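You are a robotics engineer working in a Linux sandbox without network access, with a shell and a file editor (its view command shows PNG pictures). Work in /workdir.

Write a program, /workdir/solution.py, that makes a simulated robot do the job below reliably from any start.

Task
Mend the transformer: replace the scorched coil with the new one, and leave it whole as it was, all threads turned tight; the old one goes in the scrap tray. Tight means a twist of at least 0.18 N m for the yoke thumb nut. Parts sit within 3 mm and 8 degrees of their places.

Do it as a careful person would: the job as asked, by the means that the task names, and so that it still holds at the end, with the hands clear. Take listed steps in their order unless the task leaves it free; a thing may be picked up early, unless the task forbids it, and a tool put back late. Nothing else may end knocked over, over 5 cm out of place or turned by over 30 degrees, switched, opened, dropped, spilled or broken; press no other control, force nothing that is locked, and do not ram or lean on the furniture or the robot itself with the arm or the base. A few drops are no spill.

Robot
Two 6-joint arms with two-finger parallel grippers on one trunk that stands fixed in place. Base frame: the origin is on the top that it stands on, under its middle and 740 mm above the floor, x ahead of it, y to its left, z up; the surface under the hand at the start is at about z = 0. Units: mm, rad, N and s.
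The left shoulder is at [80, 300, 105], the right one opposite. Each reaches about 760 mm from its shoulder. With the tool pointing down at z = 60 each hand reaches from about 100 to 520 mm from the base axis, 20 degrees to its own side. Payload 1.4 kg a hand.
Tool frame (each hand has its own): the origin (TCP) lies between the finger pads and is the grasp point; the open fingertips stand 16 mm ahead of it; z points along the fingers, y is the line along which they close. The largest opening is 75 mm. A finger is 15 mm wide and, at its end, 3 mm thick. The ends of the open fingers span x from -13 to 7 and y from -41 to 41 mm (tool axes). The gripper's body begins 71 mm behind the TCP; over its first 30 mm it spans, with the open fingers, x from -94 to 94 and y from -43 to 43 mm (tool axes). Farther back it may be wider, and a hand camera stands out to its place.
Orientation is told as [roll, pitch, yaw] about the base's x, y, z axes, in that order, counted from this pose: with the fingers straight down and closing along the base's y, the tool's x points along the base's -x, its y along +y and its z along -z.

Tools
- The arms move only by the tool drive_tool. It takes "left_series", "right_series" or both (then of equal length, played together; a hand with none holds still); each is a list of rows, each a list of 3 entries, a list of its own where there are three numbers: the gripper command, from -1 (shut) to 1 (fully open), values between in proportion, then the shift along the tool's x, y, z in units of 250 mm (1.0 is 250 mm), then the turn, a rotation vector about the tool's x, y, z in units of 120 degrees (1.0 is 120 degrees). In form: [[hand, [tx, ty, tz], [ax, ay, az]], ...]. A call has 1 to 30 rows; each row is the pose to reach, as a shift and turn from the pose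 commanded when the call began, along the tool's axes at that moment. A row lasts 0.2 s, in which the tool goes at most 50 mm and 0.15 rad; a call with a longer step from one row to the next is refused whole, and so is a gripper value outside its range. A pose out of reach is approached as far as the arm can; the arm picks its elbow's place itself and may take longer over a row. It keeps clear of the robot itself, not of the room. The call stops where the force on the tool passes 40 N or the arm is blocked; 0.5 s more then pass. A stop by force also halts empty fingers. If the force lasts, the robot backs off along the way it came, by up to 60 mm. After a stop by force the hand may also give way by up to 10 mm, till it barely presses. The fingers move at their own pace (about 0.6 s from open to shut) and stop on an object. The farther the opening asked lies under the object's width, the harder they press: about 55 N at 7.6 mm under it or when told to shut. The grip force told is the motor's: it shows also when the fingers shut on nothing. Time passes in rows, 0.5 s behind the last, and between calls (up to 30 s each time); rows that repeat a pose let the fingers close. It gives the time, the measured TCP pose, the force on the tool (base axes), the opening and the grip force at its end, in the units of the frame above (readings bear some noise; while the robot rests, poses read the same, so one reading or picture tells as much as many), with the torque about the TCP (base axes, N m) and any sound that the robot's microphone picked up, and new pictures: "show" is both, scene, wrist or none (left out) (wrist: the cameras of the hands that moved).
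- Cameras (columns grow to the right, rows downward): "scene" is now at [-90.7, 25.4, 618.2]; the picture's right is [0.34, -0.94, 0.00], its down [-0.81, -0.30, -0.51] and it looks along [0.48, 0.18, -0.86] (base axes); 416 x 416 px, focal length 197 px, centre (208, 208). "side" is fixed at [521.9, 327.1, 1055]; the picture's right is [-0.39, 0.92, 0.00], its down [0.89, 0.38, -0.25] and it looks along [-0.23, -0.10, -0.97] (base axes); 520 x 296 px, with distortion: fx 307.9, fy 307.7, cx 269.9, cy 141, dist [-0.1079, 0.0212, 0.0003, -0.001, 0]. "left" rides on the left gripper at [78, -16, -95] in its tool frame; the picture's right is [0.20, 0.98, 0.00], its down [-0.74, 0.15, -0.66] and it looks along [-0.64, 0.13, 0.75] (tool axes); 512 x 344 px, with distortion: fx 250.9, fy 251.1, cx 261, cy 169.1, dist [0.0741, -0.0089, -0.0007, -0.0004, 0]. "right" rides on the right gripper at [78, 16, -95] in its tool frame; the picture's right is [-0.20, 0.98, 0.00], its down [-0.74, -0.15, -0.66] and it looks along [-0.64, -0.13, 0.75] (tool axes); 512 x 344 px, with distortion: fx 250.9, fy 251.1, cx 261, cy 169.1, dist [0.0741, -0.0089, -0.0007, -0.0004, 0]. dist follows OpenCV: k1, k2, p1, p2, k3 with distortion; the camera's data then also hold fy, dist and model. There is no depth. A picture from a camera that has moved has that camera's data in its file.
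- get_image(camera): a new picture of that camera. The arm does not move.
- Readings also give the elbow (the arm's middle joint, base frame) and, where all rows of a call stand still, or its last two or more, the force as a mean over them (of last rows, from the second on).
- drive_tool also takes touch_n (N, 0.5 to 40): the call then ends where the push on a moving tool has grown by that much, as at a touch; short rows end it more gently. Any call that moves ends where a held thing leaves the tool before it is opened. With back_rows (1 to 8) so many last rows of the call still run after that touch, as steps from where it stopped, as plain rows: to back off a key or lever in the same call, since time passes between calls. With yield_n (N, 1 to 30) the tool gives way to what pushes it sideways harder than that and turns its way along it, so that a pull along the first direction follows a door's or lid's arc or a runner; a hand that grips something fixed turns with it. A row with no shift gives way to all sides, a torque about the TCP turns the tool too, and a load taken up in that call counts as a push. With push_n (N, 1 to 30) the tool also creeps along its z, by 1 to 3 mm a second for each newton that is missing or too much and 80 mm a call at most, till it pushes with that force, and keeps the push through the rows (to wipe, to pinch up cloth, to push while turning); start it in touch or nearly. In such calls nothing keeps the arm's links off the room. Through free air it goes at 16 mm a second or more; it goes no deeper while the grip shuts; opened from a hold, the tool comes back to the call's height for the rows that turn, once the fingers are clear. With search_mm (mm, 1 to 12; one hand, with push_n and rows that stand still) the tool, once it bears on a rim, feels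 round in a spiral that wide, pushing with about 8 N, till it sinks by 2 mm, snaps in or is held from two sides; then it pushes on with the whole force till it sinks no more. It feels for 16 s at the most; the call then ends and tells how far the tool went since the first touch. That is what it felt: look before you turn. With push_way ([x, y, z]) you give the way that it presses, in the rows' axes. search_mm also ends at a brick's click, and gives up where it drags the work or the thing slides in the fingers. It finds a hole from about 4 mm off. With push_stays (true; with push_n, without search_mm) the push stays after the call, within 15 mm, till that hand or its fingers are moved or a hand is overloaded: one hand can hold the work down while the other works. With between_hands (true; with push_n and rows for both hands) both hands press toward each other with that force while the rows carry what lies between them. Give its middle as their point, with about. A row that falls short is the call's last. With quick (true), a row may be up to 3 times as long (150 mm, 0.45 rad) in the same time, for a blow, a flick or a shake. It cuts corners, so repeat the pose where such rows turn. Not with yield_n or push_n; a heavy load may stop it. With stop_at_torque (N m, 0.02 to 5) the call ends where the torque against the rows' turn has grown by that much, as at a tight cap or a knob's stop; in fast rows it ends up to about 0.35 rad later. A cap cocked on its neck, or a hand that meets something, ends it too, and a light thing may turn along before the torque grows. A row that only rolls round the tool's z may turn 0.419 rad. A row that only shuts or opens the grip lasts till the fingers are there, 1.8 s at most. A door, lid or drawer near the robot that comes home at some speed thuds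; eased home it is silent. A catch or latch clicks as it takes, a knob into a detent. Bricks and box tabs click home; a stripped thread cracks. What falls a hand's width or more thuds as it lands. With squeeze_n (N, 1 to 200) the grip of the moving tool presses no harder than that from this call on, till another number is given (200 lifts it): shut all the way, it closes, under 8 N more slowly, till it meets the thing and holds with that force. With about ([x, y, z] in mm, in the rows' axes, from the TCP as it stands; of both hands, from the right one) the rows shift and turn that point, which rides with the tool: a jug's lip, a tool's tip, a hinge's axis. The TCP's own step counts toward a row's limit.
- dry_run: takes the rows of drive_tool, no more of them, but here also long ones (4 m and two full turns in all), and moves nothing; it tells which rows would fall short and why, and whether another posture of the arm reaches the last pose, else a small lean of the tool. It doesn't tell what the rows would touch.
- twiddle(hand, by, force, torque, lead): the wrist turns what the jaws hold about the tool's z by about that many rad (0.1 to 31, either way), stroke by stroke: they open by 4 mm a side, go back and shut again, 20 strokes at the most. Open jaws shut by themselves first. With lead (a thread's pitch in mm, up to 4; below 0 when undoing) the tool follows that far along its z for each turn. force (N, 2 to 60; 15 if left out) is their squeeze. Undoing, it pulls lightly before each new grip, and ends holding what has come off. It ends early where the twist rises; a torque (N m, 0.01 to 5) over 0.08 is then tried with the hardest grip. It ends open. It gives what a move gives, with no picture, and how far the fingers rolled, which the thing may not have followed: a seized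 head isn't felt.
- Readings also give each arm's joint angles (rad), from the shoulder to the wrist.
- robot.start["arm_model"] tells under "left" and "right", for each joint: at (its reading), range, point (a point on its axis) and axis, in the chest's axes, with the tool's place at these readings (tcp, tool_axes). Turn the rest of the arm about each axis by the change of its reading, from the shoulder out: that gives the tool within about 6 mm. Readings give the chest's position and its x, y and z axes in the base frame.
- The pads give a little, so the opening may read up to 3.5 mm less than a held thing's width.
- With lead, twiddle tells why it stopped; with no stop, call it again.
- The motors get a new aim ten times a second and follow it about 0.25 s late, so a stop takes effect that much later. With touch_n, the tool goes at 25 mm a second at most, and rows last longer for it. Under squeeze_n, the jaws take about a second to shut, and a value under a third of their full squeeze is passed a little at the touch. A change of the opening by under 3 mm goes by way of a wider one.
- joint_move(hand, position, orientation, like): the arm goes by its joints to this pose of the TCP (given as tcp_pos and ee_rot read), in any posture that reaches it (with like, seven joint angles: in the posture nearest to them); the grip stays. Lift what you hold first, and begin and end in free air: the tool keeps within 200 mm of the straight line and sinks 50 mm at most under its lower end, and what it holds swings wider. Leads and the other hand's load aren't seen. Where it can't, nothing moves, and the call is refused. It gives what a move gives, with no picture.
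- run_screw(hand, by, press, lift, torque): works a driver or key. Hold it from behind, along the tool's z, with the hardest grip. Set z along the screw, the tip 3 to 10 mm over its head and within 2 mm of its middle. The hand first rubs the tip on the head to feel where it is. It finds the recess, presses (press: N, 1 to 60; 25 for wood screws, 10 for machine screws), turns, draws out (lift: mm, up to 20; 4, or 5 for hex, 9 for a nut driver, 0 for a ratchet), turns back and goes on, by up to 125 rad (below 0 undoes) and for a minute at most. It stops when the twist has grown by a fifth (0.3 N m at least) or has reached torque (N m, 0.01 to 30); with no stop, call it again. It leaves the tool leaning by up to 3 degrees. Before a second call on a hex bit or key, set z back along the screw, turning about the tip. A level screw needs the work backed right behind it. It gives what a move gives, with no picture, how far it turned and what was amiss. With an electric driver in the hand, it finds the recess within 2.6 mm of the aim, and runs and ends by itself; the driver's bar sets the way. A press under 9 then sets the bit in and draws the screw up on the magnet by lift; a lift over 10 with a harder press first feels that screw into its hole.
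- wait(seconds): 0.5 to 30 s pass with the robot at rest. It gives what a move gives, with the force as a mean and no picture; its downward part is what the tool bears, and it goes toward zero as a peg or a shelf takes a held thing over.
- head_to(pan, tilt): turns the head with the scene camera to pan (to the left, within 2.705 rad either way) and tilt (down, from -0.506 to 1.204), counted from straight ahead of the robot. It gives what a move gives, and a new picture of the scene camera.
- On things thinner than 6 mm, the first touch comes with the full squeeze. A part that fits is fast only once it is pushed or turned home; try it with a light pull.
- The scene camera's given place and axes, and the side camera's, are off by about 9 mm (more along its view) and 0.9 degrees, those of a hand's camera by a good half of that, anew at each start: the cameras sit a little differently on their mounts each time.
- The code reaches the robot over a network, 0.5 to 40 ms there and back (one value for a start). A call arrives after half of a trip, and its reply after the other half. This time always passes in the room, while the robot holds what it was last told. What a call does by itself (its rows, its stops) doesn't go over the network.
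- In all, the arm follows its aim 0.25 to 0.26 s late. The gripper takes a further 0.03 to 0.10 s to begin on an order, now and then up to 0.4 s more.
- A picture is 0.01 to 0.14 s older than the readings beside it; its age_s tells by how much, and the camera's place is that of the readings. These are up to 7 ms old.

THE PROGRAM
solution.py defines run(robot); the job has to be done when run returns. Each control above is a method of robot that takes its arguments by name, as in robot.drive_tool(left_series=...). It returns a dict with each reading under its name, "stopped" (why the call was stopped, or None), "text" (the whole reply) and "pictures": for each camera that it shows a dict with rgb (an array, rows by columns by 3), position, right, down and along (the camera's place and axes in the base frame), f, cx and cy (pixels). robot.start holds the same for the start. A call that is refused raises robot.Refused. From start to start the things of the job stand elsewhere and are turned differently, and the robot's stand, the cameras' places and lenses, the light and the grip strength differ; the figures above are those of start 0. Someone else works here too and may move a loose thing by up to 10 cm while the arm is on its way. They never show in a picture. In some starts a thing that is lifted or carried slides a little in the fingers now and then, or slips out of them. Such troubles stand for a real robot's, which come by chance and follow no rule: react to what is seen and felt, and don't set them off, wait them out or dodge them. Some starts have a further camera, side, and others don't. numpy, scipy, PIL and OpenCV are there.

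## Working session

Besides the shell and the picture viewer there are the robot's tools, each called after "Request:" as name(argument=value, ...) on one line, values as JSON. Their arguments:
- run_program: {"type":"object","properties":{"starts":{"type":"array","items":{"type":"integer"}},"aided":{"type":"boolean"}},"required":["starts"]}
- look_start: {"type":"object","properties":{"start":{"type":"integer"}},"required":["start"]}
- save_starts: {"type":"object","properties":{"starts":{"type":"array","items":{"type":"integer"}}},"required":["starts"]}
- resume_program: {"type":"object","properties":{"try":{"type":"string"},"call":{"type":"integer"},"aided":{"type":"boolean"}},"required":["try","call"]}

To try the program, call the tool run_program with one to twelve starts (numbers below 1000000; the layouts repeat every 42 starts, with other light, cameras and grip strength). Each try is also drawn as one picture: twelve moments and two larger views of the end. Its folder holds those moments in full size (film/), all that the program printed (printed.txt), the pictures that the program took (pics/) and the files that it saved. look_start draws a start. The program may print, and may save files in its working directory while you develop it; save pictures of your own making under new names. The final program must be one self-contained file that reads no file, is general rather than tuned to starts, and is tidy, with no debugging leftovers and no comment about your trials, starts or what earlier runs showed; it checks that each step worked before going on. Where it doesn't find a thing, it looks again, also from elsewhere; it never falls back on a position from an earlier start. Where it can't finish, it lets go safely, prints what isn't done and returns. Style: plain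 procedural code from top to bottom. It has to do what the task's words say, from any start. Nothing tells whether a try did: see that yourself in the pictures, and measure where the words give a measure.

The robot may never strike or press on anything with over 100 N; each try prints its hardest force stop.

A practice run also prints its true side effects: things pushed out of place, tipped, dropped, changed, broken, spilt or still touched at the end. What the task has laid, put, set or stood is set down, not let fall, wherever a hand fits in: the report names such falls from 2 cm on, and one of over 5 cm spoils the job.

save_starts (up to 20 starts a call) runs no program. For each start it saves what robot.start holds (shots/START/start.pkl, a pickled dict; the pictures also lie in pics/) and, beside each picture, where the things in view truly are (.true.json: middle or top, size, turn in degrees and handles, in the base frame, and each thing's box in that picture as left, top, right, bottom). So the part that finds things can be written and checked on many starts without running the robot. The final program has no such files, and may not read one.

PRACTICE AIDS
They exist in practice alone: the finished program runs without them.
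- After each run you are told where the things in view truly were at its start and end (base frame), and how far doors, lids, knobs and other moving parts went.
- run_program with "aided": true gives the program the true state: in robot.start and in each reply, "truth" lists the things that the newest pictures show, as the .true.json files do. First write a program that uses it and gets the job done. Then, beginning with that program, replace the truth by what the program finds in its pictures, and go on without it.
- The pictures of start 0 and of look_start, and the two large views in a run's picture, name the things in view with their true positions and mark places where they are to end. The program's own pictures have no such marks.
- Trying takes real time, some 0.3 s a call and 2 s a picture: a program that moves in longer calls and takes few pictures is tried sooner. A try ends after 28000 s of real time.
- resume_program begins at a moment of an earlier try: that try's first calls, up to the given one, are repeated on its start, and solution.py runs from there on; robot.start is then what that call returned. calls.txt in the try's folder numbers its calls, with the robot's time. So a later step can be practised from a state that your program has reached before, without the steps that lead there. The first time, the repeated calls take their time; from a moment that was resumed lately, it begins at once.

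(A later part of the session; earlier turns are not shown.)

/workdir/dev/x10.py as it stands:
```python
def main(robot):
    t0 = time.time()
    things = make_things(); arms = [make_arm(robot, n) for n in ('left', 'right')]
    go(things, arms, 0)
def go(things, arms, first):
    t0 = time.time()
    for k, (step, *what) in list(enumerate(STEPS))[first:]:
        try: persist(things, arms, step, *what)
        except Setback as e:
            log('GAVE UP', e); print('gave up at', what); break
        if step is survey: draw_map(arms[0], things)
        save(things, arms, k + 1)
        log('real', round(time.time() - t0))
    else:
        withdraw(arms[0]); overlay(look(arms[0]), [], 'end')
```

```bash
cd /workdir && ls && wc -l src/* dev/wrap.py dev/x10.py && cat mk.sh lg.sh
```

```text
dev
lg.sh
mk.sh
old
pics
runs
shots
solution.py
src
start0
   77 src/a_geom.py
   43 src/b_shapes.py
  124 src/c_parts.py
  202 src/d_vision.py
  261 src/e_arm.py
  242 src/f_look.py
   90 src/g_plan.py
  273 src/h_work.py
   83 dev/wrap.py
   15 dev/x10.py
 1410 total
#!/bin/bash
cd /workdir; cat src/[a-h]_*.py dev/wrap.py "$@" > solution.py; python3 -c "import ast;ast.parse(open('solution.py').read())"
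#!/bin/bash
d=$(ls -d /workdir/runs/*/ | tail -1); [ -n "$1" ] && d=$(ls -d /workdir/runs/$1*/ | tail -1)
sed "s/drive_tool \(left\|right\)//; s/'show': '[a-z]*',\? \?//; s/{} //; s/ \[\]$//" $d/log.txt | cut -c1-${W:-260}
```

```bash
cd /workdir && cat src/a_geom.py src/b_shapes.py src/c_parts.py
```

```text
from functools import lru_cache

import cv2
import numpy as np
from numpy.linalg import inv, norm
from scipy.linalg import block_diag
from scipy.spatial import ConvexHull
from scipy.spatial.transform import Rotation

UP = np.array([0.0, 0.0, 1.0])
DOWN_AXES = np.diag([-1.0, 1.0, -1.0])
RANDOM = np.random.default_rng(0)


class Setback(Exception):
    """A step didn't work."""


# ---------------------------------------------------------------- poses (4 x 4 matrices, mm)

def pose(place=(0, 0, 0), axes=np.eye(3)):
    m = np.eye(4)
    m[:3, :3], m[:3, 3] = axes, place
    return m


def turn(vector):
    return cv2.Rodrigues(np.array(vector, float))[0]


def turn_of(axes):
    return Rotation.from_matrix(axes).as_rotvec()


def twist(six):
    return pose(six[:3], turn(six[3:]))


def twist_of(m):
    return np.r_[m[:3, 3], turn_of(m[:3, :3])]


def adjoint(m):
    """Changes twists from the axes of the pose `m` to the axes in which `m` is given."""
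    return np.block([[m[:3, :3], np.cross(m[:3, 3], m[:3, :3].T).T], [np.zeros((3, 3)), m[:3, :3]]])


def flat(x, y, z=0.0, yaw=0.0):
    return pose((x, y, z), turn(UP * yaw))


def yaw_of(m):
    return np.arctan2(m[1, 0] - m[0, 1], m[0, 0] + m[1, 1])


def lean_of(m):
    return np.arccos(np.clip(m[2, 2], -1, 1))


def carry(m, points):
    return points @ m[:3, :3].T + m[:3, 3]


def lifted(place, height):
    return pose(UP * height) @ place


def apart(one, other):
    return norm(one[:2, 3] - other[:2, 3])


def heading(angle):
    return np.array([np.cos(angle), np.sin(angle), 0.0])


def wrap(angle, period=2 * np.pi):
    return (angle + period / 2) % period - period / 2


# ---------------------------------------------------------------- shapes, built from convex solids

BENCH, PLATE, BRASS, RED, BLUE, BROWN, COPPER, IRON, STEEL, FINGER, HOLE, OTHER = range(12)


def solid(corners, paint, step=2.5):
    """A convex solid: its face planes, and points along its edges with the two faces that meet there."""
    corners = np.array(corners, float)
    hull = ConvexHull(corners)
    edges = []
    for i, beside in enumerate(hull.neighbors):
        for k, j in enumerate(beside):
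            one, other = hull.equations[i, :3], hull.equations[j, :3]
            a, b = corners[np.delete(hull.simplices[i], k)]
            if i < j and one @ other < 0.9999 and norm(b - a) > 0.3:
                count = max(1, round(norm(b - a) / step))
                edges += [np.r_[a + (b - a) * (n + 0.5) / count, (b - a) / norm(b - a), one, other]
                          for n in range(count)]
    return np.unique(hull.equations.round(5), axis=0), np.array(edges), paint


def box(x, y, half_x, half_y, low, high, paint, step=2.5):
    return solid([(x + i * half_x, y + j * half_y, z) for i in (-1, 1) for j in (-1, 1) for z in (low, high)],
                 paint, step)


def drum(x, y, radius, low, high, paint, sides=16):
    radius /= np.cos(np.pi / sides) ** (2 / 3)
    return solid([heading(2 * np.pi * k / sides) * radius + (x, y, z) for k in range(sides) for z in (low, high)],
                 paint, 2.0)


def shape(solids):
    edges = np.vstack([s[1] for s in solids])
    return {"planes": np.vstack([s[0] for s in solids]),
            "first": np.cumsum([0] + [len(s[0]) for s in solids[:-1]]),
            "edges": edges, "size": edges[:, :3].max(0),
            "owner": np.concatenate([np.full(len(s[1]), i) for i, s in enumerate(solids)]),
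            "paints": np.array([s[2] for s in solids])}


# Each paint's brightness, redness and blueness relative to the bench: middle and spread.
PAINT_TONES = [((-0.05, 0.0, 0.0), (0.25, 0.035, 0.03)),
               ((-0.56, 0.14, 0.19), (0.27, 0.05, 0.06)),
               ((-0.45, 0.36, -0.6), (0.4, 0.1, 0.17)),
               ((-0.8, 1.15, 0.04), (0.35, 0.25, 0.1)),
               ((-0.65, -0.28, 0.72), (0.35, 0.2, 0.17)),
               ((-1.22, 0.31, 0.04), (0.35, 0.07, 0.06)),
               ((-0.85, 0.7, -0.4), (0.35, 0.17, 0.2)),
               ((-1.0, 0.13, 0.06), (0.3, 0.08, 0.05)),
               ((-0.12, 0.19, 0.09), (0.35, 0.045, 0.04)),
               ((-1.17, 0.13, 0.04), (0.25, 0.055, 0.04)),
               ((-1.85, 0.3, -0.1), (0.5, 0.2, 0.35)),
               ((-0.5, 0.3, 0.1), (0.9, 0.6, 0.6))]

# The transformer's own axes: x along its plate toward the scorched coil, z up from the bench.
STUD_X, STUD_TOP, LEG_X, LEG_TOP, COIL_SEAT, STRAP_TOP = 88.0, 114.0, 39.0, 79.0, 33.0, 103.0
COIL_HEIGHT, NUT_HEIGHT, YOKE_HEIGHT, TRAY_FLOOR = 44.0, 16.0, 24.0, 4.0
PITCH, THREAD = 1.0, 6.0  # a nut's rise in one turn, and the rise at which it leaves the thread

# A finger from its tip back: z, its near and far x, its inner and outer y beyond half the opening.
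FINGER_RINGS = [(13.8, 6.7, -3.8, -0.15, 2.45), (4, 7.4, -12.8, -0.2, 3.8), (-13.3, 7.3, -27.4, 0.4, 6.9),
                (-32, 8, -44, 1.5, 13.9), (-50.5, 8, -52, 1.5, 23.5), (-62, 8, -52, 2.5, 24.5)]


def coil_solids(x, low, paint):
    top = low + COIL_HEIGHT
    winding = [(x + i * a, j * b, z) for a, b in ((23, 17), (17, 23)) for i in (-1, 1) for j in (-1, 1)
               for z in (low + 2, top - 2)]
    return [box(x, 0, 25, 25, low, low + 2, paint), box(x, 0, 25, 25, top - 2, top, paint),
            solid(winding, OTHER, 30), box(x, 0, 15.5, 15.5, top, top + 0.1, HOLE)]


def nut_solids(x, low, paint):
    top = low + NUT_HEIGHT
    return [drum(x, 0, 13, low + 5.5, top, paint, 24), drum(x, 0, 7, low, low + 5.5, paint, 8),
            drum(x, 0, 3.3, top, top + 0.1, HOLE, 12)]


def yoke_solids(x, low, paint):
    top = low + YOKE_HEIGHT
    return [box(x, 0, 100, 12, top - 0.4, top, paint), box(x, 0, 100, 12, top - 4, top - 0.4, OTHER, 30),
            box(x, 0, 53.2, 14, low, top - 4, IRON),
            drum(x - 30, 0, 1.4, top, top + 0.1, HOLE, 8), drum(x + 30, 0, 1.4, top, top + 0.1, HOLE, 8)]


def tray_solids():
    return ([box(0, 0, 75, 60, 0, TRAY_FLOOR, RED)] + [box(x, 0, 2.5, 60, 0, 40, RED) for x in (-72.5, 72.5)]
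            + [box(0, y, 75, 2.5, 0, 40, RED) for y in (-57.5, 57.5)])


@lru_cache
def transformer(parts):
    """The transformer with these parts on it, each given by its name and how far it stands above its seat."""
    solids = [box(0, 0, 110, 55, 0, 8.5, PLATE, 3.5), box(0, 0, 58, 25, 8.5, COIL_SEAT, OTHER, 30)]
    for side, paint in ((-1, RED), (1, BLUE)):
        solids += [drum(side * LEG_X, -40, 7, 8.5, 8.6, paint), drum(side * STUD_X, 0, 3, 8.5, STUD_TOP, OTHER, 8),
                   box(side * LEG_X, 0, 14, 14, COIL_SEAT, LEG_TOP, IRON)]
    solids += coil_solids(-LEG_X, COIL_SEAT, RED)
    for name, rise in parts:
        part = PARTS[name]
        solids += part["solids"](part["seat"][0, 3], part["seat"][2, 3] + rise, part["paint"])
    return shape(solids)


@lru_cache
def fingers(gap, grow=0.0):
    """The gripper in its tool frame; grown, it serves as a mask."""
    solids = []
    for side in (-1, 1):
        rings = [[(x, side * (gap / 2 + y), z + grow) for x in (near + grow, far - grow)
                  for y in (inner - grow, outer + grow)] for z, near, far, inner, outer in FINGER_RINGS]
        solids += [solid(rings[k] + rings[k + 1], OTHER if grow or k > 2 else FINGER, 1.5) for k in range(5)]
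    return shape(solids + [box(-13, gap / 2 - 8, 17 + grow, 33 + grow, -75, -61 + grow, OTHER, 30),
                           box(-13, 0, 14, 50, -90, -68 + grow, OTHER, 30)])


# paint, mark: the colour by which a thing is spotted, and the middle of that colour; spot: its rough radius;
# turns: in how many positions it looks the same; width, grip: what the fingers span, and the height of the grasp
# point; seat: its place on the transformer; entry: how far above that it meets the leg or the studs.
COIL = {"solids": coil_solids, "mark": (0, 0, 38), "spot": 18, "turns": 4, "width": 50, "grip": 36,
        "seat": pose((LEG_X, 0, COIL_SEAT)), "entry": LEG_TOP - COIL_SEAT}
NUT = {"solids": nut_solids, "paint": BRASS, "mark": (0, 0, 13), "spot": 9, "turns": 12, "width": 26, "grip": 20,
       "thread": THREAD, "entry": STUD_TOP - STRAP_TOP - THREAD}
PARTS = {"first nut": {**NUT, "seat": pose((STUD_X, 0, STRAP_TOP))},
         "second nut": {**NUT, "seat": pose((-STUD_X, 0, STRAP_TOP))},
         "yoke": {"solids": yoke_solids, "paint": STEEL, "mark": (0, 0, 24), "spot": 35, "turns": 2, "width": 28,
                  "grip": 21, "seat": pose((0, 0, LEG_TOP)), "entry": STUD_TOP - STRAP_TOP + 4},
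         "old coil": {**COIL, "paint": BROWN},
         "new coil": {**COIL, "paint": BLUE}}


def make_things():
    """The things of the job. A "place" is on the bench; a part with a "rise" is on the transformer instead."""
    things = {name: {**part, "body": shape(part["solids"](0, 0, part["paint"])), "rise": 0.0}
              for name, part in PARTS.items()}
    things["new coil"]["rise"] = None
    things["tray"] = {"body": shape(tray_solids()), "paint": RED, "mark": (0, 0, 20), "spot": 40, "turns": 2}
    things["transformer"] = {"paint": RED, "mark": (-LEG_X, 0, 60), "spot": 18, "turns": 1}
    for name, thing in things.items():
        thing.update(name=name, place=None, missing=False)
    return things


def mounted(thing):
    return thing.get("rise") is not None


def body_of(things, thing, without=None):
    if thing["name"] != "transformer":
        return thing["body"]
    return transformer(tuple((name, round(part["rise"])) for name, part in things.items()
                             if mounted(part) and part is not without))


def place_of(things, thing):
    if mounted(thing):
        return things["transformer"]["place"] @ lifted(thing["seat"], thing["rise"])
    return thing["place"]


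def surroundings(things, without=None):
    """The shapes and places of the things that are known to stand on the bench."""
    return [(body_of(things, thing, without), thing["place"]) for thing in things.values()
            if thing["place"] is not None and not thing["missing"] and thing is not without]
```

```bash
cd /workdir && cat src/d_vision.py src/e_arm.py
```

```text
# ---------------------------------------------------------------- pictures

def project(view, points):
    """Pixels of points given in the camera's axes."""
    depth = np.maximum(points[..., 2], 1.0)
    x, y = points[..., 0] / depth, points[..., 1] / depth
    k1, k2, p1, p2, k3 = view["dist"]
    r = np.minimum(x * x + y * y, 2.5)
    gain = 1 + r * (k1 + r * (k2 + r * k3))
    return np.stack([view["cx"] + view["f"] * (x * gain + 2 * p1 * x * y + p2 * (r + 2 * x * x)),
                     view["cy"] + view["fy"] * (y * gain + 2 * p2 * x * y + p1 * (r + 2 * y * y))], -1)


def sight(view, pixel):
    """The line of sight through a pixel, in the camera's axes."""
    lens = np.array([[view["f"], 0, view["cx"]], [0, view["fy"], view["cy"]], [0, 0, 1]])
    return np.r_[cv2.undistortPoints(np.array([[pixel]], float), lens, view["dist"])[0, 0], 1]


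def within(view, pixels, rim=0):
    height, width = view["rgb"].shape[:2]
    return np.all((pixels >= rim) & (pixels <= np.array([width, height]) - 1 - rim), axis=-1)


def read(image, pixels):
    pixels = pixels.astype(np.float32)
    return cv2.remap(image, pixels[..., 0], pixels[..., 1], cv2.INTER_LINEAR, borderMode=cv2.BORDER_REPLICATE)


def tones(rgb):
    """Each pixel's brightness, redness and blueness, as logarithms relative to the green bench."""
    log = np.log(cv2.GaussianBlur(rgb, (0, 0), 0.7) + 8)
    tone = np.stack([log.mean(2), log[..., 0] - log[..., 1], log[..., 2] - log[..., 1]], -1)
    bench = np.array([4.85, -0.29, -0.15])
    for spread in (2.0, 1.3, 1.0):
        near = np.all(np.abs(tone - bench) < np.array([0.4, 0.08, 0.06]) * spread, -1) & (tone[..., 1] < -0.14)
        if near.sum() > 1500:
            bench = np.median(tone[near], 0)
    return (tone - bench).astype(np.float32)


def camera_pose(picture):
    axes = np.array([picture[k] for k in ("right", "down", "along")]).T
    return pose(picture["position"], Rotation.from_matrix(axes).as_matrix())


def make_view(picture):
    """A picture with its lens, its camera's pose and, for each paint, how well each pixel matches it."""
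    rgb = picture["rgb"].astype(np.float32)
    tone = tones(rgb)
    likely = np.empty((OTHER + 1,) + rgb.shape[:2], np.float32)
    for paint, (middle, spread) in enumerate(PAINT_TONES):
        off = (((tone - np.float32(middle)) / np.float32(spread)) ** 2).sum(-1)
        likely[paint] = (1 + off / 8) ** -5.5 / np.prod(spread)
    likely /= likely.sum(0)
    return {"rgb": rgb, "paint": likely, "camera": camera_pose(picture),
            "f": picture["f"], "fy": picture.get("fy", picture["f"]), "cx": picture["cx"], "cy": picture["cy"],
            "dist": np.array(picture.get("dist", np.zeros(5)), float)}


# ---------------------------------------------------------------- fitting a shape's outline to a picture

def cast(body, seen, rays):
    """How far along each ray (camera's axes) a shape at the pose `seen` is hit, and which of its solids."""
    normals = (body["planes"][:, :3] @ seen[:3, :3].T).astype(np.float32)
    height = (body["planes"][:, 3] - normals @ seen[:3, 3]).astype(np.float32)
    slope = normals @ rays.T.astype(np.float32)
    slope[np.abs(slope) < 1e-6] = 1e-6
    reach = -height[:, None] / slope
    enter = np.maximum.reduceat(np.where(slope < 0, reach, 0), body["first"])
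    leave = np.minimum.reduceat(np.where(slope > 0, reach, np.inf), body["first"])
    enter[enter >= leave] = np.inf
    return enter.min(0), enter.argmin(0)


def outline(view, body, seen, others, clear=2.0):
    """The shape's visible outline: points, a way outward from each, and the paints inside and outside."""
    points, along, one, other = (body["edges"][:, k:k + 3] for k in (0, 3, 6, 9))
    look = points - inv(seen)[:3, 3]
    ahead = carry(seen, points)
    keep = ((one * look).sum(1) * (other * look).sum(1) < 0) & (ahead[:, 2] > 20)
    keep &= within(view, project(view, ahead), 4) & (norm(ahead[:, :2], axis=1) < 1.5 * ahead[:, 2])
    points, ahead, owner = points[keep], ahead[keep], body["owner"][keep]
    outward = np.cross(along[keep], look[keep])
    outward *= (np.sign((outward * (one + other)[keep]).sum(1)) / norm(outward, axis=1))[:, None]
    outward *= ahead[:, 2:] / view["f"]
    rays = np.vstack([carry(seen, points + outward * k) for k in (-clear, -0.3, 0.3, clear)])
    depth, hit = cast(body, seen, rays)
    paint = np.where(np.isfinite(depth), body["paints"][hit], BENCH)
    for other_body, other_seen in others:
        other_depth, other_hit = cast(other_body, other_seen, rays)
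        nearer = other_depth < depth
        paint[nearer], depth[nearer], hit[nearer] = other_body["paints"][other_hit[nearer]], other_depth[nearer], -1
    paint, hit, depth = paint.reshape(4, -1), hit.reshape(4, -1), depth.reshape(4, -1)
    keep = (hit[1] == owner) & np.isfinite(depth[1]) & (depth[2] > 0.98)
    keep &= (paint[0] == paint[1]) & (paint[2] == paint[3]) & (paint[1] != paint[2])
    keep &= (paint[1] != OTHER) & (paint[2] != OTHER)
    return points[keep], outward[keep], paint[1][keep], paint[2][keep]


def contrast(maps, inner, outer, at_inner, at_outer):
    """From -1 to 1: how well the pixels on the two sides of outline points have the paints expected."""
    height, width = maps.shape[1:]

    def lead(pixels):
        x = np.clip(np.rint(pixels[..., 0]).astype(int), 0, width - 1)
        y = np.clip(np.rint(pixels[..., 1]).astype(int), 0, height - 1)
        return maps[inner, y, x] - maps[outer, y, x]
    return (lead(at_inner) - lead(at_outer)) / 2


def rough_fit(view, body, seen, others, spread, levels=(6.0, 4.0, 2.5, 1.5), tries=500):
    """Search poses round `seen`; the columns of `spread` are its likely errors (twists in the shape's axes)."""
    guess, middle, width = seen, np.zeros(spread.shape[1]), np.eye(spread.shape[1])
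    for blur in levels:
        maps = np.array([cv2.GaussianBlur(m, (0, 0), blur * 0.7) for m in view["paint"]])
        points, outward, inner, outer = outline(view, body, seen, others)
        if len(points) < 12:
            break
        pick = RANDOM.permutation(len(points))[:220]
        points, outward, inner, outer = points[pick], outward[pick], inner[pick], outer[pick]
        sides = np.vstack([points - outward * (1 + blur / 2), points + outward * (1 + blur / 2)])
        for _ in range(3):
            draws = middle + RANDOM.normal(size=(tries, len(middle))) @ width.T
            moves = draws @ spread.T
            turned = sides @ Rotation.from_rotvec(moves[:, 3:]).as_matrix().transpose(0, 2, 1)
            pixels = project(view, carry(guess, turned + moves[:, None, :3]))
            match = contrast(maps, inner, outer, pixels[:, :len(points)], pixels[:, len(points):]).mean(1)
            best = draws[np.argsort(0.002 * (draws ** 2).sum(1) - match)[:tries // 16]]
            middle = best.mean(0)
            width = np.linalg.cholesky(np.cov(best.T) * 1.4 + width @ width.T * 0.08)
        seen = guess @ twist(spread @ middle)
    return seen


def measure_edges(view, body, seen, others, reach):
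    """For each outline point: the offset of the picture's edge (px), its weight, and its change with a twist."""
    points, outward, inner, outer = outline(view, body, seen, others)
    if len(points) < 8:
        return points, np.zeros(0), np.zeros(0), np.zeros((0, 6))
    pixels = project(view, carry(seen, points))
    slope = np.stack([project(view, carry(seen, points + 0.01 * e)) - pixels for e in np.eye(3)], 1) / 0.01
    along = np.einsum("nk,nkp->np", np.cross(outward, points - inv(seen)[:3, 3]), slope)
    normal = along[:, ::-1] * (1, -1) / norm(along, axis=1)[:, None]
    normal *= np.sign((np.einsum("nk,nkp->np", outward, slope) * normal).sum(1))[:, None]
    steps = np.arange(-reach - 1.5, reach + 1.6, 0.5)
    line = pixels[:, None] + normal[:, None] * steps[None, :, None]
    beside = normal[:, None, ::-1] * (1, -1)
    colours = sum(read(view["rgb"], line + beside * k) for k in (-1, 0, 1)) / 3
    steep = norm(colours[:, 4:] - colours[:, :-4], axis=2)
    line, steps = line[:, 3:-3], steps[3:-3]
    before, here, after = steep[:, :-2], steep[:, 1:-1], steep[:, 2:]
    fits = contrast(view["paint"], inner[:, None], outer[:, None], line - 2.5 * normal[:, None],
                    line + 2.5 * normal[:, None])
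    merit = np.where((here >= before) & (here > after), here / (here + 25) * np.clip(fits + 0.15, 0, 0.8), 0)
    rows, best = np.arange(len(points)), (merit * np.exp(-(steps / reach) ** 2)).argmax(1)
    before, here, after = before[rows, best], here[rows, best], after[rows, best]
    offset = steps[best] + 0.25 * np.clip((before - after) / np.minimum(before - 2 * here + after, -1e-3), -1, 1)
    shift = np.einsum("nkp,np->nk", slope, normal)
    return points, offset, merit[rows, best] / 0.6, np.c_[shift, np.cross(points, shift)]


def fine_fit(view, body, seen, others, spread, guess=None, reaches=(5, 4, 3, 2, 2)):
    """Refine a pose on the picture's edges. Gives it, the share of the outline found, and its information."""
    guess = seen if guess is None else guess
    amount = np.linalg.pinv(spread) @ twist_of(inv(guess) @ seen)
    for reach in reaches:
        points, offset, merit, change = measure_edges(view, body, seen, others, reach)
        if not len(offset):
            return seen, 0.0, np.zeros((6, 6))
        step, slope = np.zeros(len(amount)), change @ spread
        for _ in range(4):
            miss = offset - slope @ step
            weight = 0.6 * merit / (1 + (miss / (0.3 * reach)) ** 2) ** 2
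            step = np.linalg.solve(slope.T * weight @ slope + np.eye(len(step)), slope.T * weight @ offset - amount)
        amount = amount + step
        seen = guess @ twist(spread @ amount)
    found = np.mean(np.minimum(merit * 3, 1) * (np.abs(miss) < 1.0))
    return seen, found, change.T * weight @ change


def match(view, body, seen, others):
    """From 0 to 1: how well the picture has the shape's paints where they would show, and the bench round them."""
    ahead = carry(seen, body["edges"][::5, :3])
    ways = ahead[:, :2] / np.maximum(ahead[:, 2:], 20)
    steps = np.linspace(-0.12, 1.12, 26)
    rays = np.stack(np.meshgrid(steps, steps), -1).reshape(-1, 2) * np.ptp(ways, axis=0) + ways.min(0)
    rays = np.c_[rays, np.ones(len(rays))]
    depth, hit = cast(body, seen, rays)
    paint, pixels = np.where(np.isfinite(depth), body["paints"][hit], BENCH), project(view, rays)
    shown = within(view, pixels) & (norm(rays, axis=1) < 1.8)
    for other_body, other_seen in others:
        shown &= cast(other_body, other_seen, rays)[0] >= depth
    if shown[paint != BENCH].sum() < 0.45 * (paint != BENCH).sum():
        return 0.0
    shown &= (paint != OTHER) & (paint != HOLE)
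    paint, (x, y) = paint[shown], np.rint(pixels[shown]).astype(int).T
    counts, likely = np.bincount(paint, minlength=1), np.bincount(paint, view["paint"][paint, y, x], minlength=1)
    weights = np.minimum(counts, 40) / max(1, np.minimum(counts, 40).sum())
    return np.exp(weights @ np.log(likely / np.maximum(counts, 1) + 0.03)) if len(paint) > 40 else 0.0


# ---------------------------------------------------------------- the arms

JOINTS = [0, 1, 3, 4, 5, 6]
TRAIL = np.array([4, 6, 8, 5, 3, 6]) / 1000  # how far friction makes each joint trail its command, rad
SAFE_HEIGHT = 138.0
WRIST = np.array([-44.0, 0.0, -135.0])
# The outermost points of the open hand, in tool axes: fingertips, fingers, their bases and the camera.
HAND = np.array([(x, side * y, z) for side in (-1, 1) for x, y, z in (
    (7, 42, 16), (-13, 42, 16), (-35, 52, -20), (8, 62, -50), (-45, 62, -50), (-92, 62, -50), (-92, 20, -60),
    (55, 20, -100), (100, 20, -100))], float)


def make_arm(robot, name):
    """An arm's model and state. "pose" is where the tool truly is, "aim" its command as the robot reckons."""
    start = robot.start
    model, chest = start["arm_model"][name], np.array(start["chest position"])
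    axes = np.array(model["axis"])[JOINTS]
    arm = {"robot": robot, "name": name, "range": np.array(model["range"])[JOINTS],
           "at": np.array(model["at"])[JOINTS], "points": np.array(model["point"])[JOINTS] + chest,
           "axes": axes / norm(axes, axis=1)[:, None],
           "tool": pose(model["tcp"] + chest, Rotation.from_matrix(np.array(model["tool_axes"]).T).as_matrix()),
           "offset": np.zeros(6), "sag": np.zeros(6), "grip": 1.0, "load": None, "views": [],
           "landmark": None, "anchor": None, "doubt": np.diag(np.square([0.01, 0.015, 0.015, 0.03, 0.03, 0.04])),
           "crowding": np.zeros(CELLS.shape[:3], np.float32)}
    take_reading(arm, start)
    arm["aim"] = arm["read"]
    arm["mount"] = inv(arm["read"]) @ camera_pose(start["pictures"][name])
    arm["base"] = arm["points"][0] * (1, 1, 0)
    return arm


def forward(arm, joints):
    """The tool's pose at these joint angles, and how it moves with each of them."""
    m, points, axes = np.eye(4), [], []
    for point, axis, angle in zip(arm["points"], arm["axes"], joints - arm["at"]):
        points.append(carry(m, point))
        axes.append(m[:3, :3] @ axis)
        spin = turn(axis * angle)
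        m = m @ pose(point - spin @ point, spin)
    m = m @ arm["tool"]
    return m, np.c_[np.cross(axes, m[:3, 3] - points), axes].T


def solve(arm, target, joints):
    """The joint angles near `joints` that come closest to this pose, and by how much they miss it."""
    for _ in range(20):
        m, slope = forward(arm, joints)
        miss = np.r_[target[:3, 3] - m[:3, 3], 200 * cv2.Rodrigues(target[:3, :3] @ m[:3, :3].T)[0][:, 0]]
        if norm(miss) < 0.02:
            break
        slope[3:] *= 200
        step = np.linalg.solve(slope.T @ slope + 10 * np.eye(6), slope.T @ miss)
        joints = joints + step * min(1, 0.5 / np.abs(step).max())
    return joints, norm(miss)


def azimuth(arm, place):
    way = place[:3, 3] - arm["base"]
    return np.arctan2(way[1], way[0])


def radius(arm, place):
    return norm(place[:2, 3] - arm["base"][:2])


def posture(arm, target):
    """The joint readings, elbow up, at which the tool truly has this pose, and their room to the joints' ends."""
    way = azimuth(arm, target)
    roll = wrap(yaw_of(target[:3, :3] @ DOWN_AXES) - way) * -np.sign(arm["axes"][5] @ arm["tool"][:3, 2])
    joints, miss = solve(arm, target, np.array([way * arm["axes"][0, 2], 0.3, 1.3, 1.3, 1.57, roll]))
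    joints = joints - arm["offset"]
    room = min(np.min(joints - arm["range"][:, 0]), np.min(arm["range"][:, 1] - joints), 2.6 - joints[2])
    return joints, room if miss < 0.1 else -1.0


def in_reach(arm, *targets):
    return all(posture(arm, target)[1] > 0.03 for target in targets)


def take_reading(arm, reply):
    name = arm["name"]
    axes = Rotation.from_euler("xyz", reply[name + "_ee_rot"]).as_matrix() @ DOWN_AXES
    arm["read"] = pose(reply[name + "_tcp_pos"], axes)
    arm["joints"] = solve(arm, arm["read"], np.array(reply[name + "_joint angles"])[JOINTS])[0]
    arm["pose"] = forward(arm, arm["joints"] + arm["offset"])[0]
    arm["gap"], arm["torque"] = reply[name + "_finger_gap"], np.array(reply[name + "_torque"])
    arm["stopped"] = reply.get("stopped")
    if "commanded pose is now" in reply["text"]:
        arm["aim"] = arm["read"]


def drive(arm, aims, gap=None, show="none", **options):
    """Play a row for each of these commanded poses."""
    if gap is not None:
        arm["grip"] = gap / 37.5 - 1
    steps = [twist_of(inv(arm["aim"]) @ aim) for aim in aims]
    rows = [[arm["grip"], (step[:3] / 250).tolist(), (step[3:] / (2 * np.pi / 3)).tolist()] for step in steps]
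    reply = arm["robot"].drive_tool(**{arm["name"] + "_series": rows}, show=show, **options)
    arm["aim"] = aims[-1]
    take_reading(arm, reply)
    if arm["load"] and arm["gap"] < arm["load"]["thing"]["width"] - 10:
        load, arm["load"] = arm["load"], None
        load["thing"].update(place=arm["pose"] @ load["in_hand"], missing=True)
        arm["sag"] = load["sag"]
        raise Setback(f"the {load['thing']['name']} slipped out of the fingers")
    return reply


def set_gap(arm, gap):
    drive(arm, [arm["aim"]], min(gap, 75))


def lead(arm, postures):
    """Commands for a run of joint readings, each joint led by as much as it is going to trail."""
    last, way, aims = arm["joints"], np.zeros(6), []
    for joints in postures:
        way = np.clip(way + (joints - last) / 0.003, -1, 1)
        command = np.clip(joints + arm["sag"] + TRAIL * way, arm["range"][:, 0] + 0.003, arm["range"][:, 1] - 0.003)
        aims.append(forward(arm, command)[0])
        last = joints
    return aims


def between(one, other, share):
    return one @ twist(twist_of(inv(one) @ other) * share)


def row_count(one, other, step, spin):
    way = twist_of(inv(one) @ other)
    return max(1, int(np.ceil(max(norm(way[:3]) / step, norm(way[3:]) / spin))))


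def follow(arm, postures, rest=1, free=True):
    """Run through these joint readings. In free air, learn from where the arm ends how much it sags."""
    aims, last = [], arm["aim"]
    for aim in lead(arm, postures):
        count = row_count(last, aim, 48, 0.145)
        aims += [between(last, aim, (k + 1) / count) for k in range(count)]
        last = aim
    aims += [last] * rest
    for first in range(0, len(aims), 30):
        drive(arm, aims[first:first + 30])
        if arm["stopped"]:
            raise Setback(f"the {arm['name']} arm was stopped: {arm['stopped']}")
    if free:
        arm["sag"] = np.clip(arm["sag"] + 0.4 * np.clip(postures[-1] - arm["joints"], -0.03, 0.03), -0.05, 0.05)


def gripping(height, yaw, tilt=0.0):
    """The tool's pose on an upright thing, its pads upright too; `tilt` points the fingers forward."""
    return pose(UP * (height + 2 * tilt), turn(UP * yaw) @ DOWN_AXES @ turn((0, -tilt, 0)))


def leaned(arm, place, lean):
    """The same pose with the fingers leaning away from the arm's base."""
    return pose(place[:3, 3], turn(heading(azimuth(arm, place) - np.pi / 2) * lean) @ place[:3, :3])


def eased(arm, place):
    """The same pose, leaned as little as it takes to bring it into reach."""
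    for lean in np.arange(0, 0.9, 0.015):
        if posture(arm, leaned(arm, place, lean))[1] > 0.015:
            return leaned(arm, place, lean)
    return place


def move(arm, target, step=10.0, free=True):
    """Go straight to a true pose."""
    count = max(2, row_count(arm["pose"], target, step, 0.1))
    follow(arm, [posture(arm, eased(arm, between(arm["pose"], target, (k + 1) / count)))[0] for k in range(count)],
           free=free)


def touch_down(arm, target, press=5.0, farthest=20.0):
    """Lower the hand till something bears it, with about `press` N; `target` is where that is expected."""
    depth = press
    move(arm, lifted(target, -depth), 5, free=False)
    while arm["pose"][2, 3] - target[2, 3] + depth < press - 1 and depth < farthest:
        depth += 3
        move(arm, lifted(target, -depth), 5, free=False)


def relax(arm):
    """Command the pose that the arm has, so that it presses on nothing."""
    follow(arm, [arm["joints"]], rest=0, free=False)


# ---------------------------------------------------------------- keeping clear of the room

CELL, LEVEL = 10.0, 30.0
CELLS = np.mgrid[0:300:LEVEL, -300:900:CELL, -900:900:CELL].transpose(1, 2, 3, 0)[..., [1, 2, 0]]


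def update_map(arm, things):
    """How crowded the space is, from 0 to 1. What the camera has seen the bench through is free, and all above it."""
    free = (norm(CELLS[..., :2] - arm["base"][:2], axis=-1) < 150) & (CELLS[..., 2] > 60)
    for view in arm["views"]:
        ahead = carry(inv(view["camera"]), CELLS)
        pixels = project(view, ahead)
        shown = within(view, pixels) & (norm(ahead[..., :2], axis=-1) < 1.5 * ahead[..., 2])
        bench = cv2.erode(cv2.blur(view["paint"][BENCH], (3, 3)), np.ones((3, 3))) > 0.6
        free[shown] |= bench[tuple(np.rint(pixels[shown]).astype(int).T[::-1])]
    free = np.logical_or.accumulate(free)
    for body, place in surroundings(things):
        over = np.all(np.abs(carry(inv(place), CELLS[0])[..., :2]) < body["size"][:2] + 8, axis=-1)
        free[:, over] = CELLS[:, over, 2] > body["size"][2]
    arm["crowding"] = np.array([0.7 * cv2.GaussianBlur(level, (0, 0), 1.5) + 0.3 * cv2.GaussianBlur(level, (0, 0), 4.5)
                                for level in np.float32(~free)])


def crowding(arm, points):
    cells = ((points - CELLS[0, 0, 0] + (CELL / 2, CELL / 2, -10)) / (CELL, CELL, LEVEL)).astype(int)[:, [2, 0, 1]]
    return arm["crowding"][tuple(np.clip(cells, 0, np.array(CELLS.shape[:3]) - 1).T)].sum()


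def hand_points(arm, hand):
    """The outermost points of the hand and of the wrist's housing, with the tool at this pose."""
    wrist = pose(carry(hand, WRIST))
    outward = heading(azimuth(arm, wrist))
    return np.vstack([carry(hand, HAND), wrist[:3, 3] + outward * 60, wrist[:3, 3] + outward * 95])


def load_points(arm, hand):
    load = arm["load"]
    return carry(hand @ load["in_hand"], load["thing"]["body"]["edges"][::4, :3]) if load else hand[None, :3, 3]


def aloft(arm, place, farthest=np.inf):
    """A pose above `place` that is clear of the things on the bench, leaned and drawn in as far as that takes."""
    for lean in np.arange(0, 0.9, 0.05):
        drawn_in = max(0, radius(arm, place) - farthest, 400 * (lean - 0.4))
        above = leaned(arm, pose(-heading(azimuth(arm, place)) * drawn_in) @ place, lean)
        lowest = min(carry(above, HAND)[:, 2].min(), load_points(arm, above)[:, 2].min())
        above = lifted(above, max(0, SAFE_HEIGHT - lowest))
        if in_reach(arm, above):
            break
    return above


def route(arm, stations):
    """Joint readings that lead through these poses."""
    postures, joints, place = [], arm["joints"], arm["pose"]
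    for station in stations:
        goal = posture(arm, station)[0]
        count = max(row_count(place, station, 35, 0.13), int(np.abs(goal - joints).max() / 0.13) + 1)
        postures += [joints + (goal - joints) * (k + 1) / count for k in range(count)]
        joints, place = goal, station
    return postures


def travel(arm, target):
    """Go up, round the arm's base as far drawn in as the room asks, and down to a true pose."""
    def cost(postures):
        hands = [forward(arm, joints + arm["offset"])[0] for joints in postures]
        return 0.02 * len(hands) + np.sum([crowding(arm, hand_points(arm, hand)) ** 2 for hand in hands])

    up, down = [aloft(arm, arm["pose"])], [aloft(arm, target), target]
    detours = [[]] + [[aloft(arm, arm["pose"], farthest), aloft(arm, target, farthest)] for farthest in (300, 220, 140)]
    follow(arm, min((route(arm, up + detour + down) for detour in detours), key=cost), rest=2)
```

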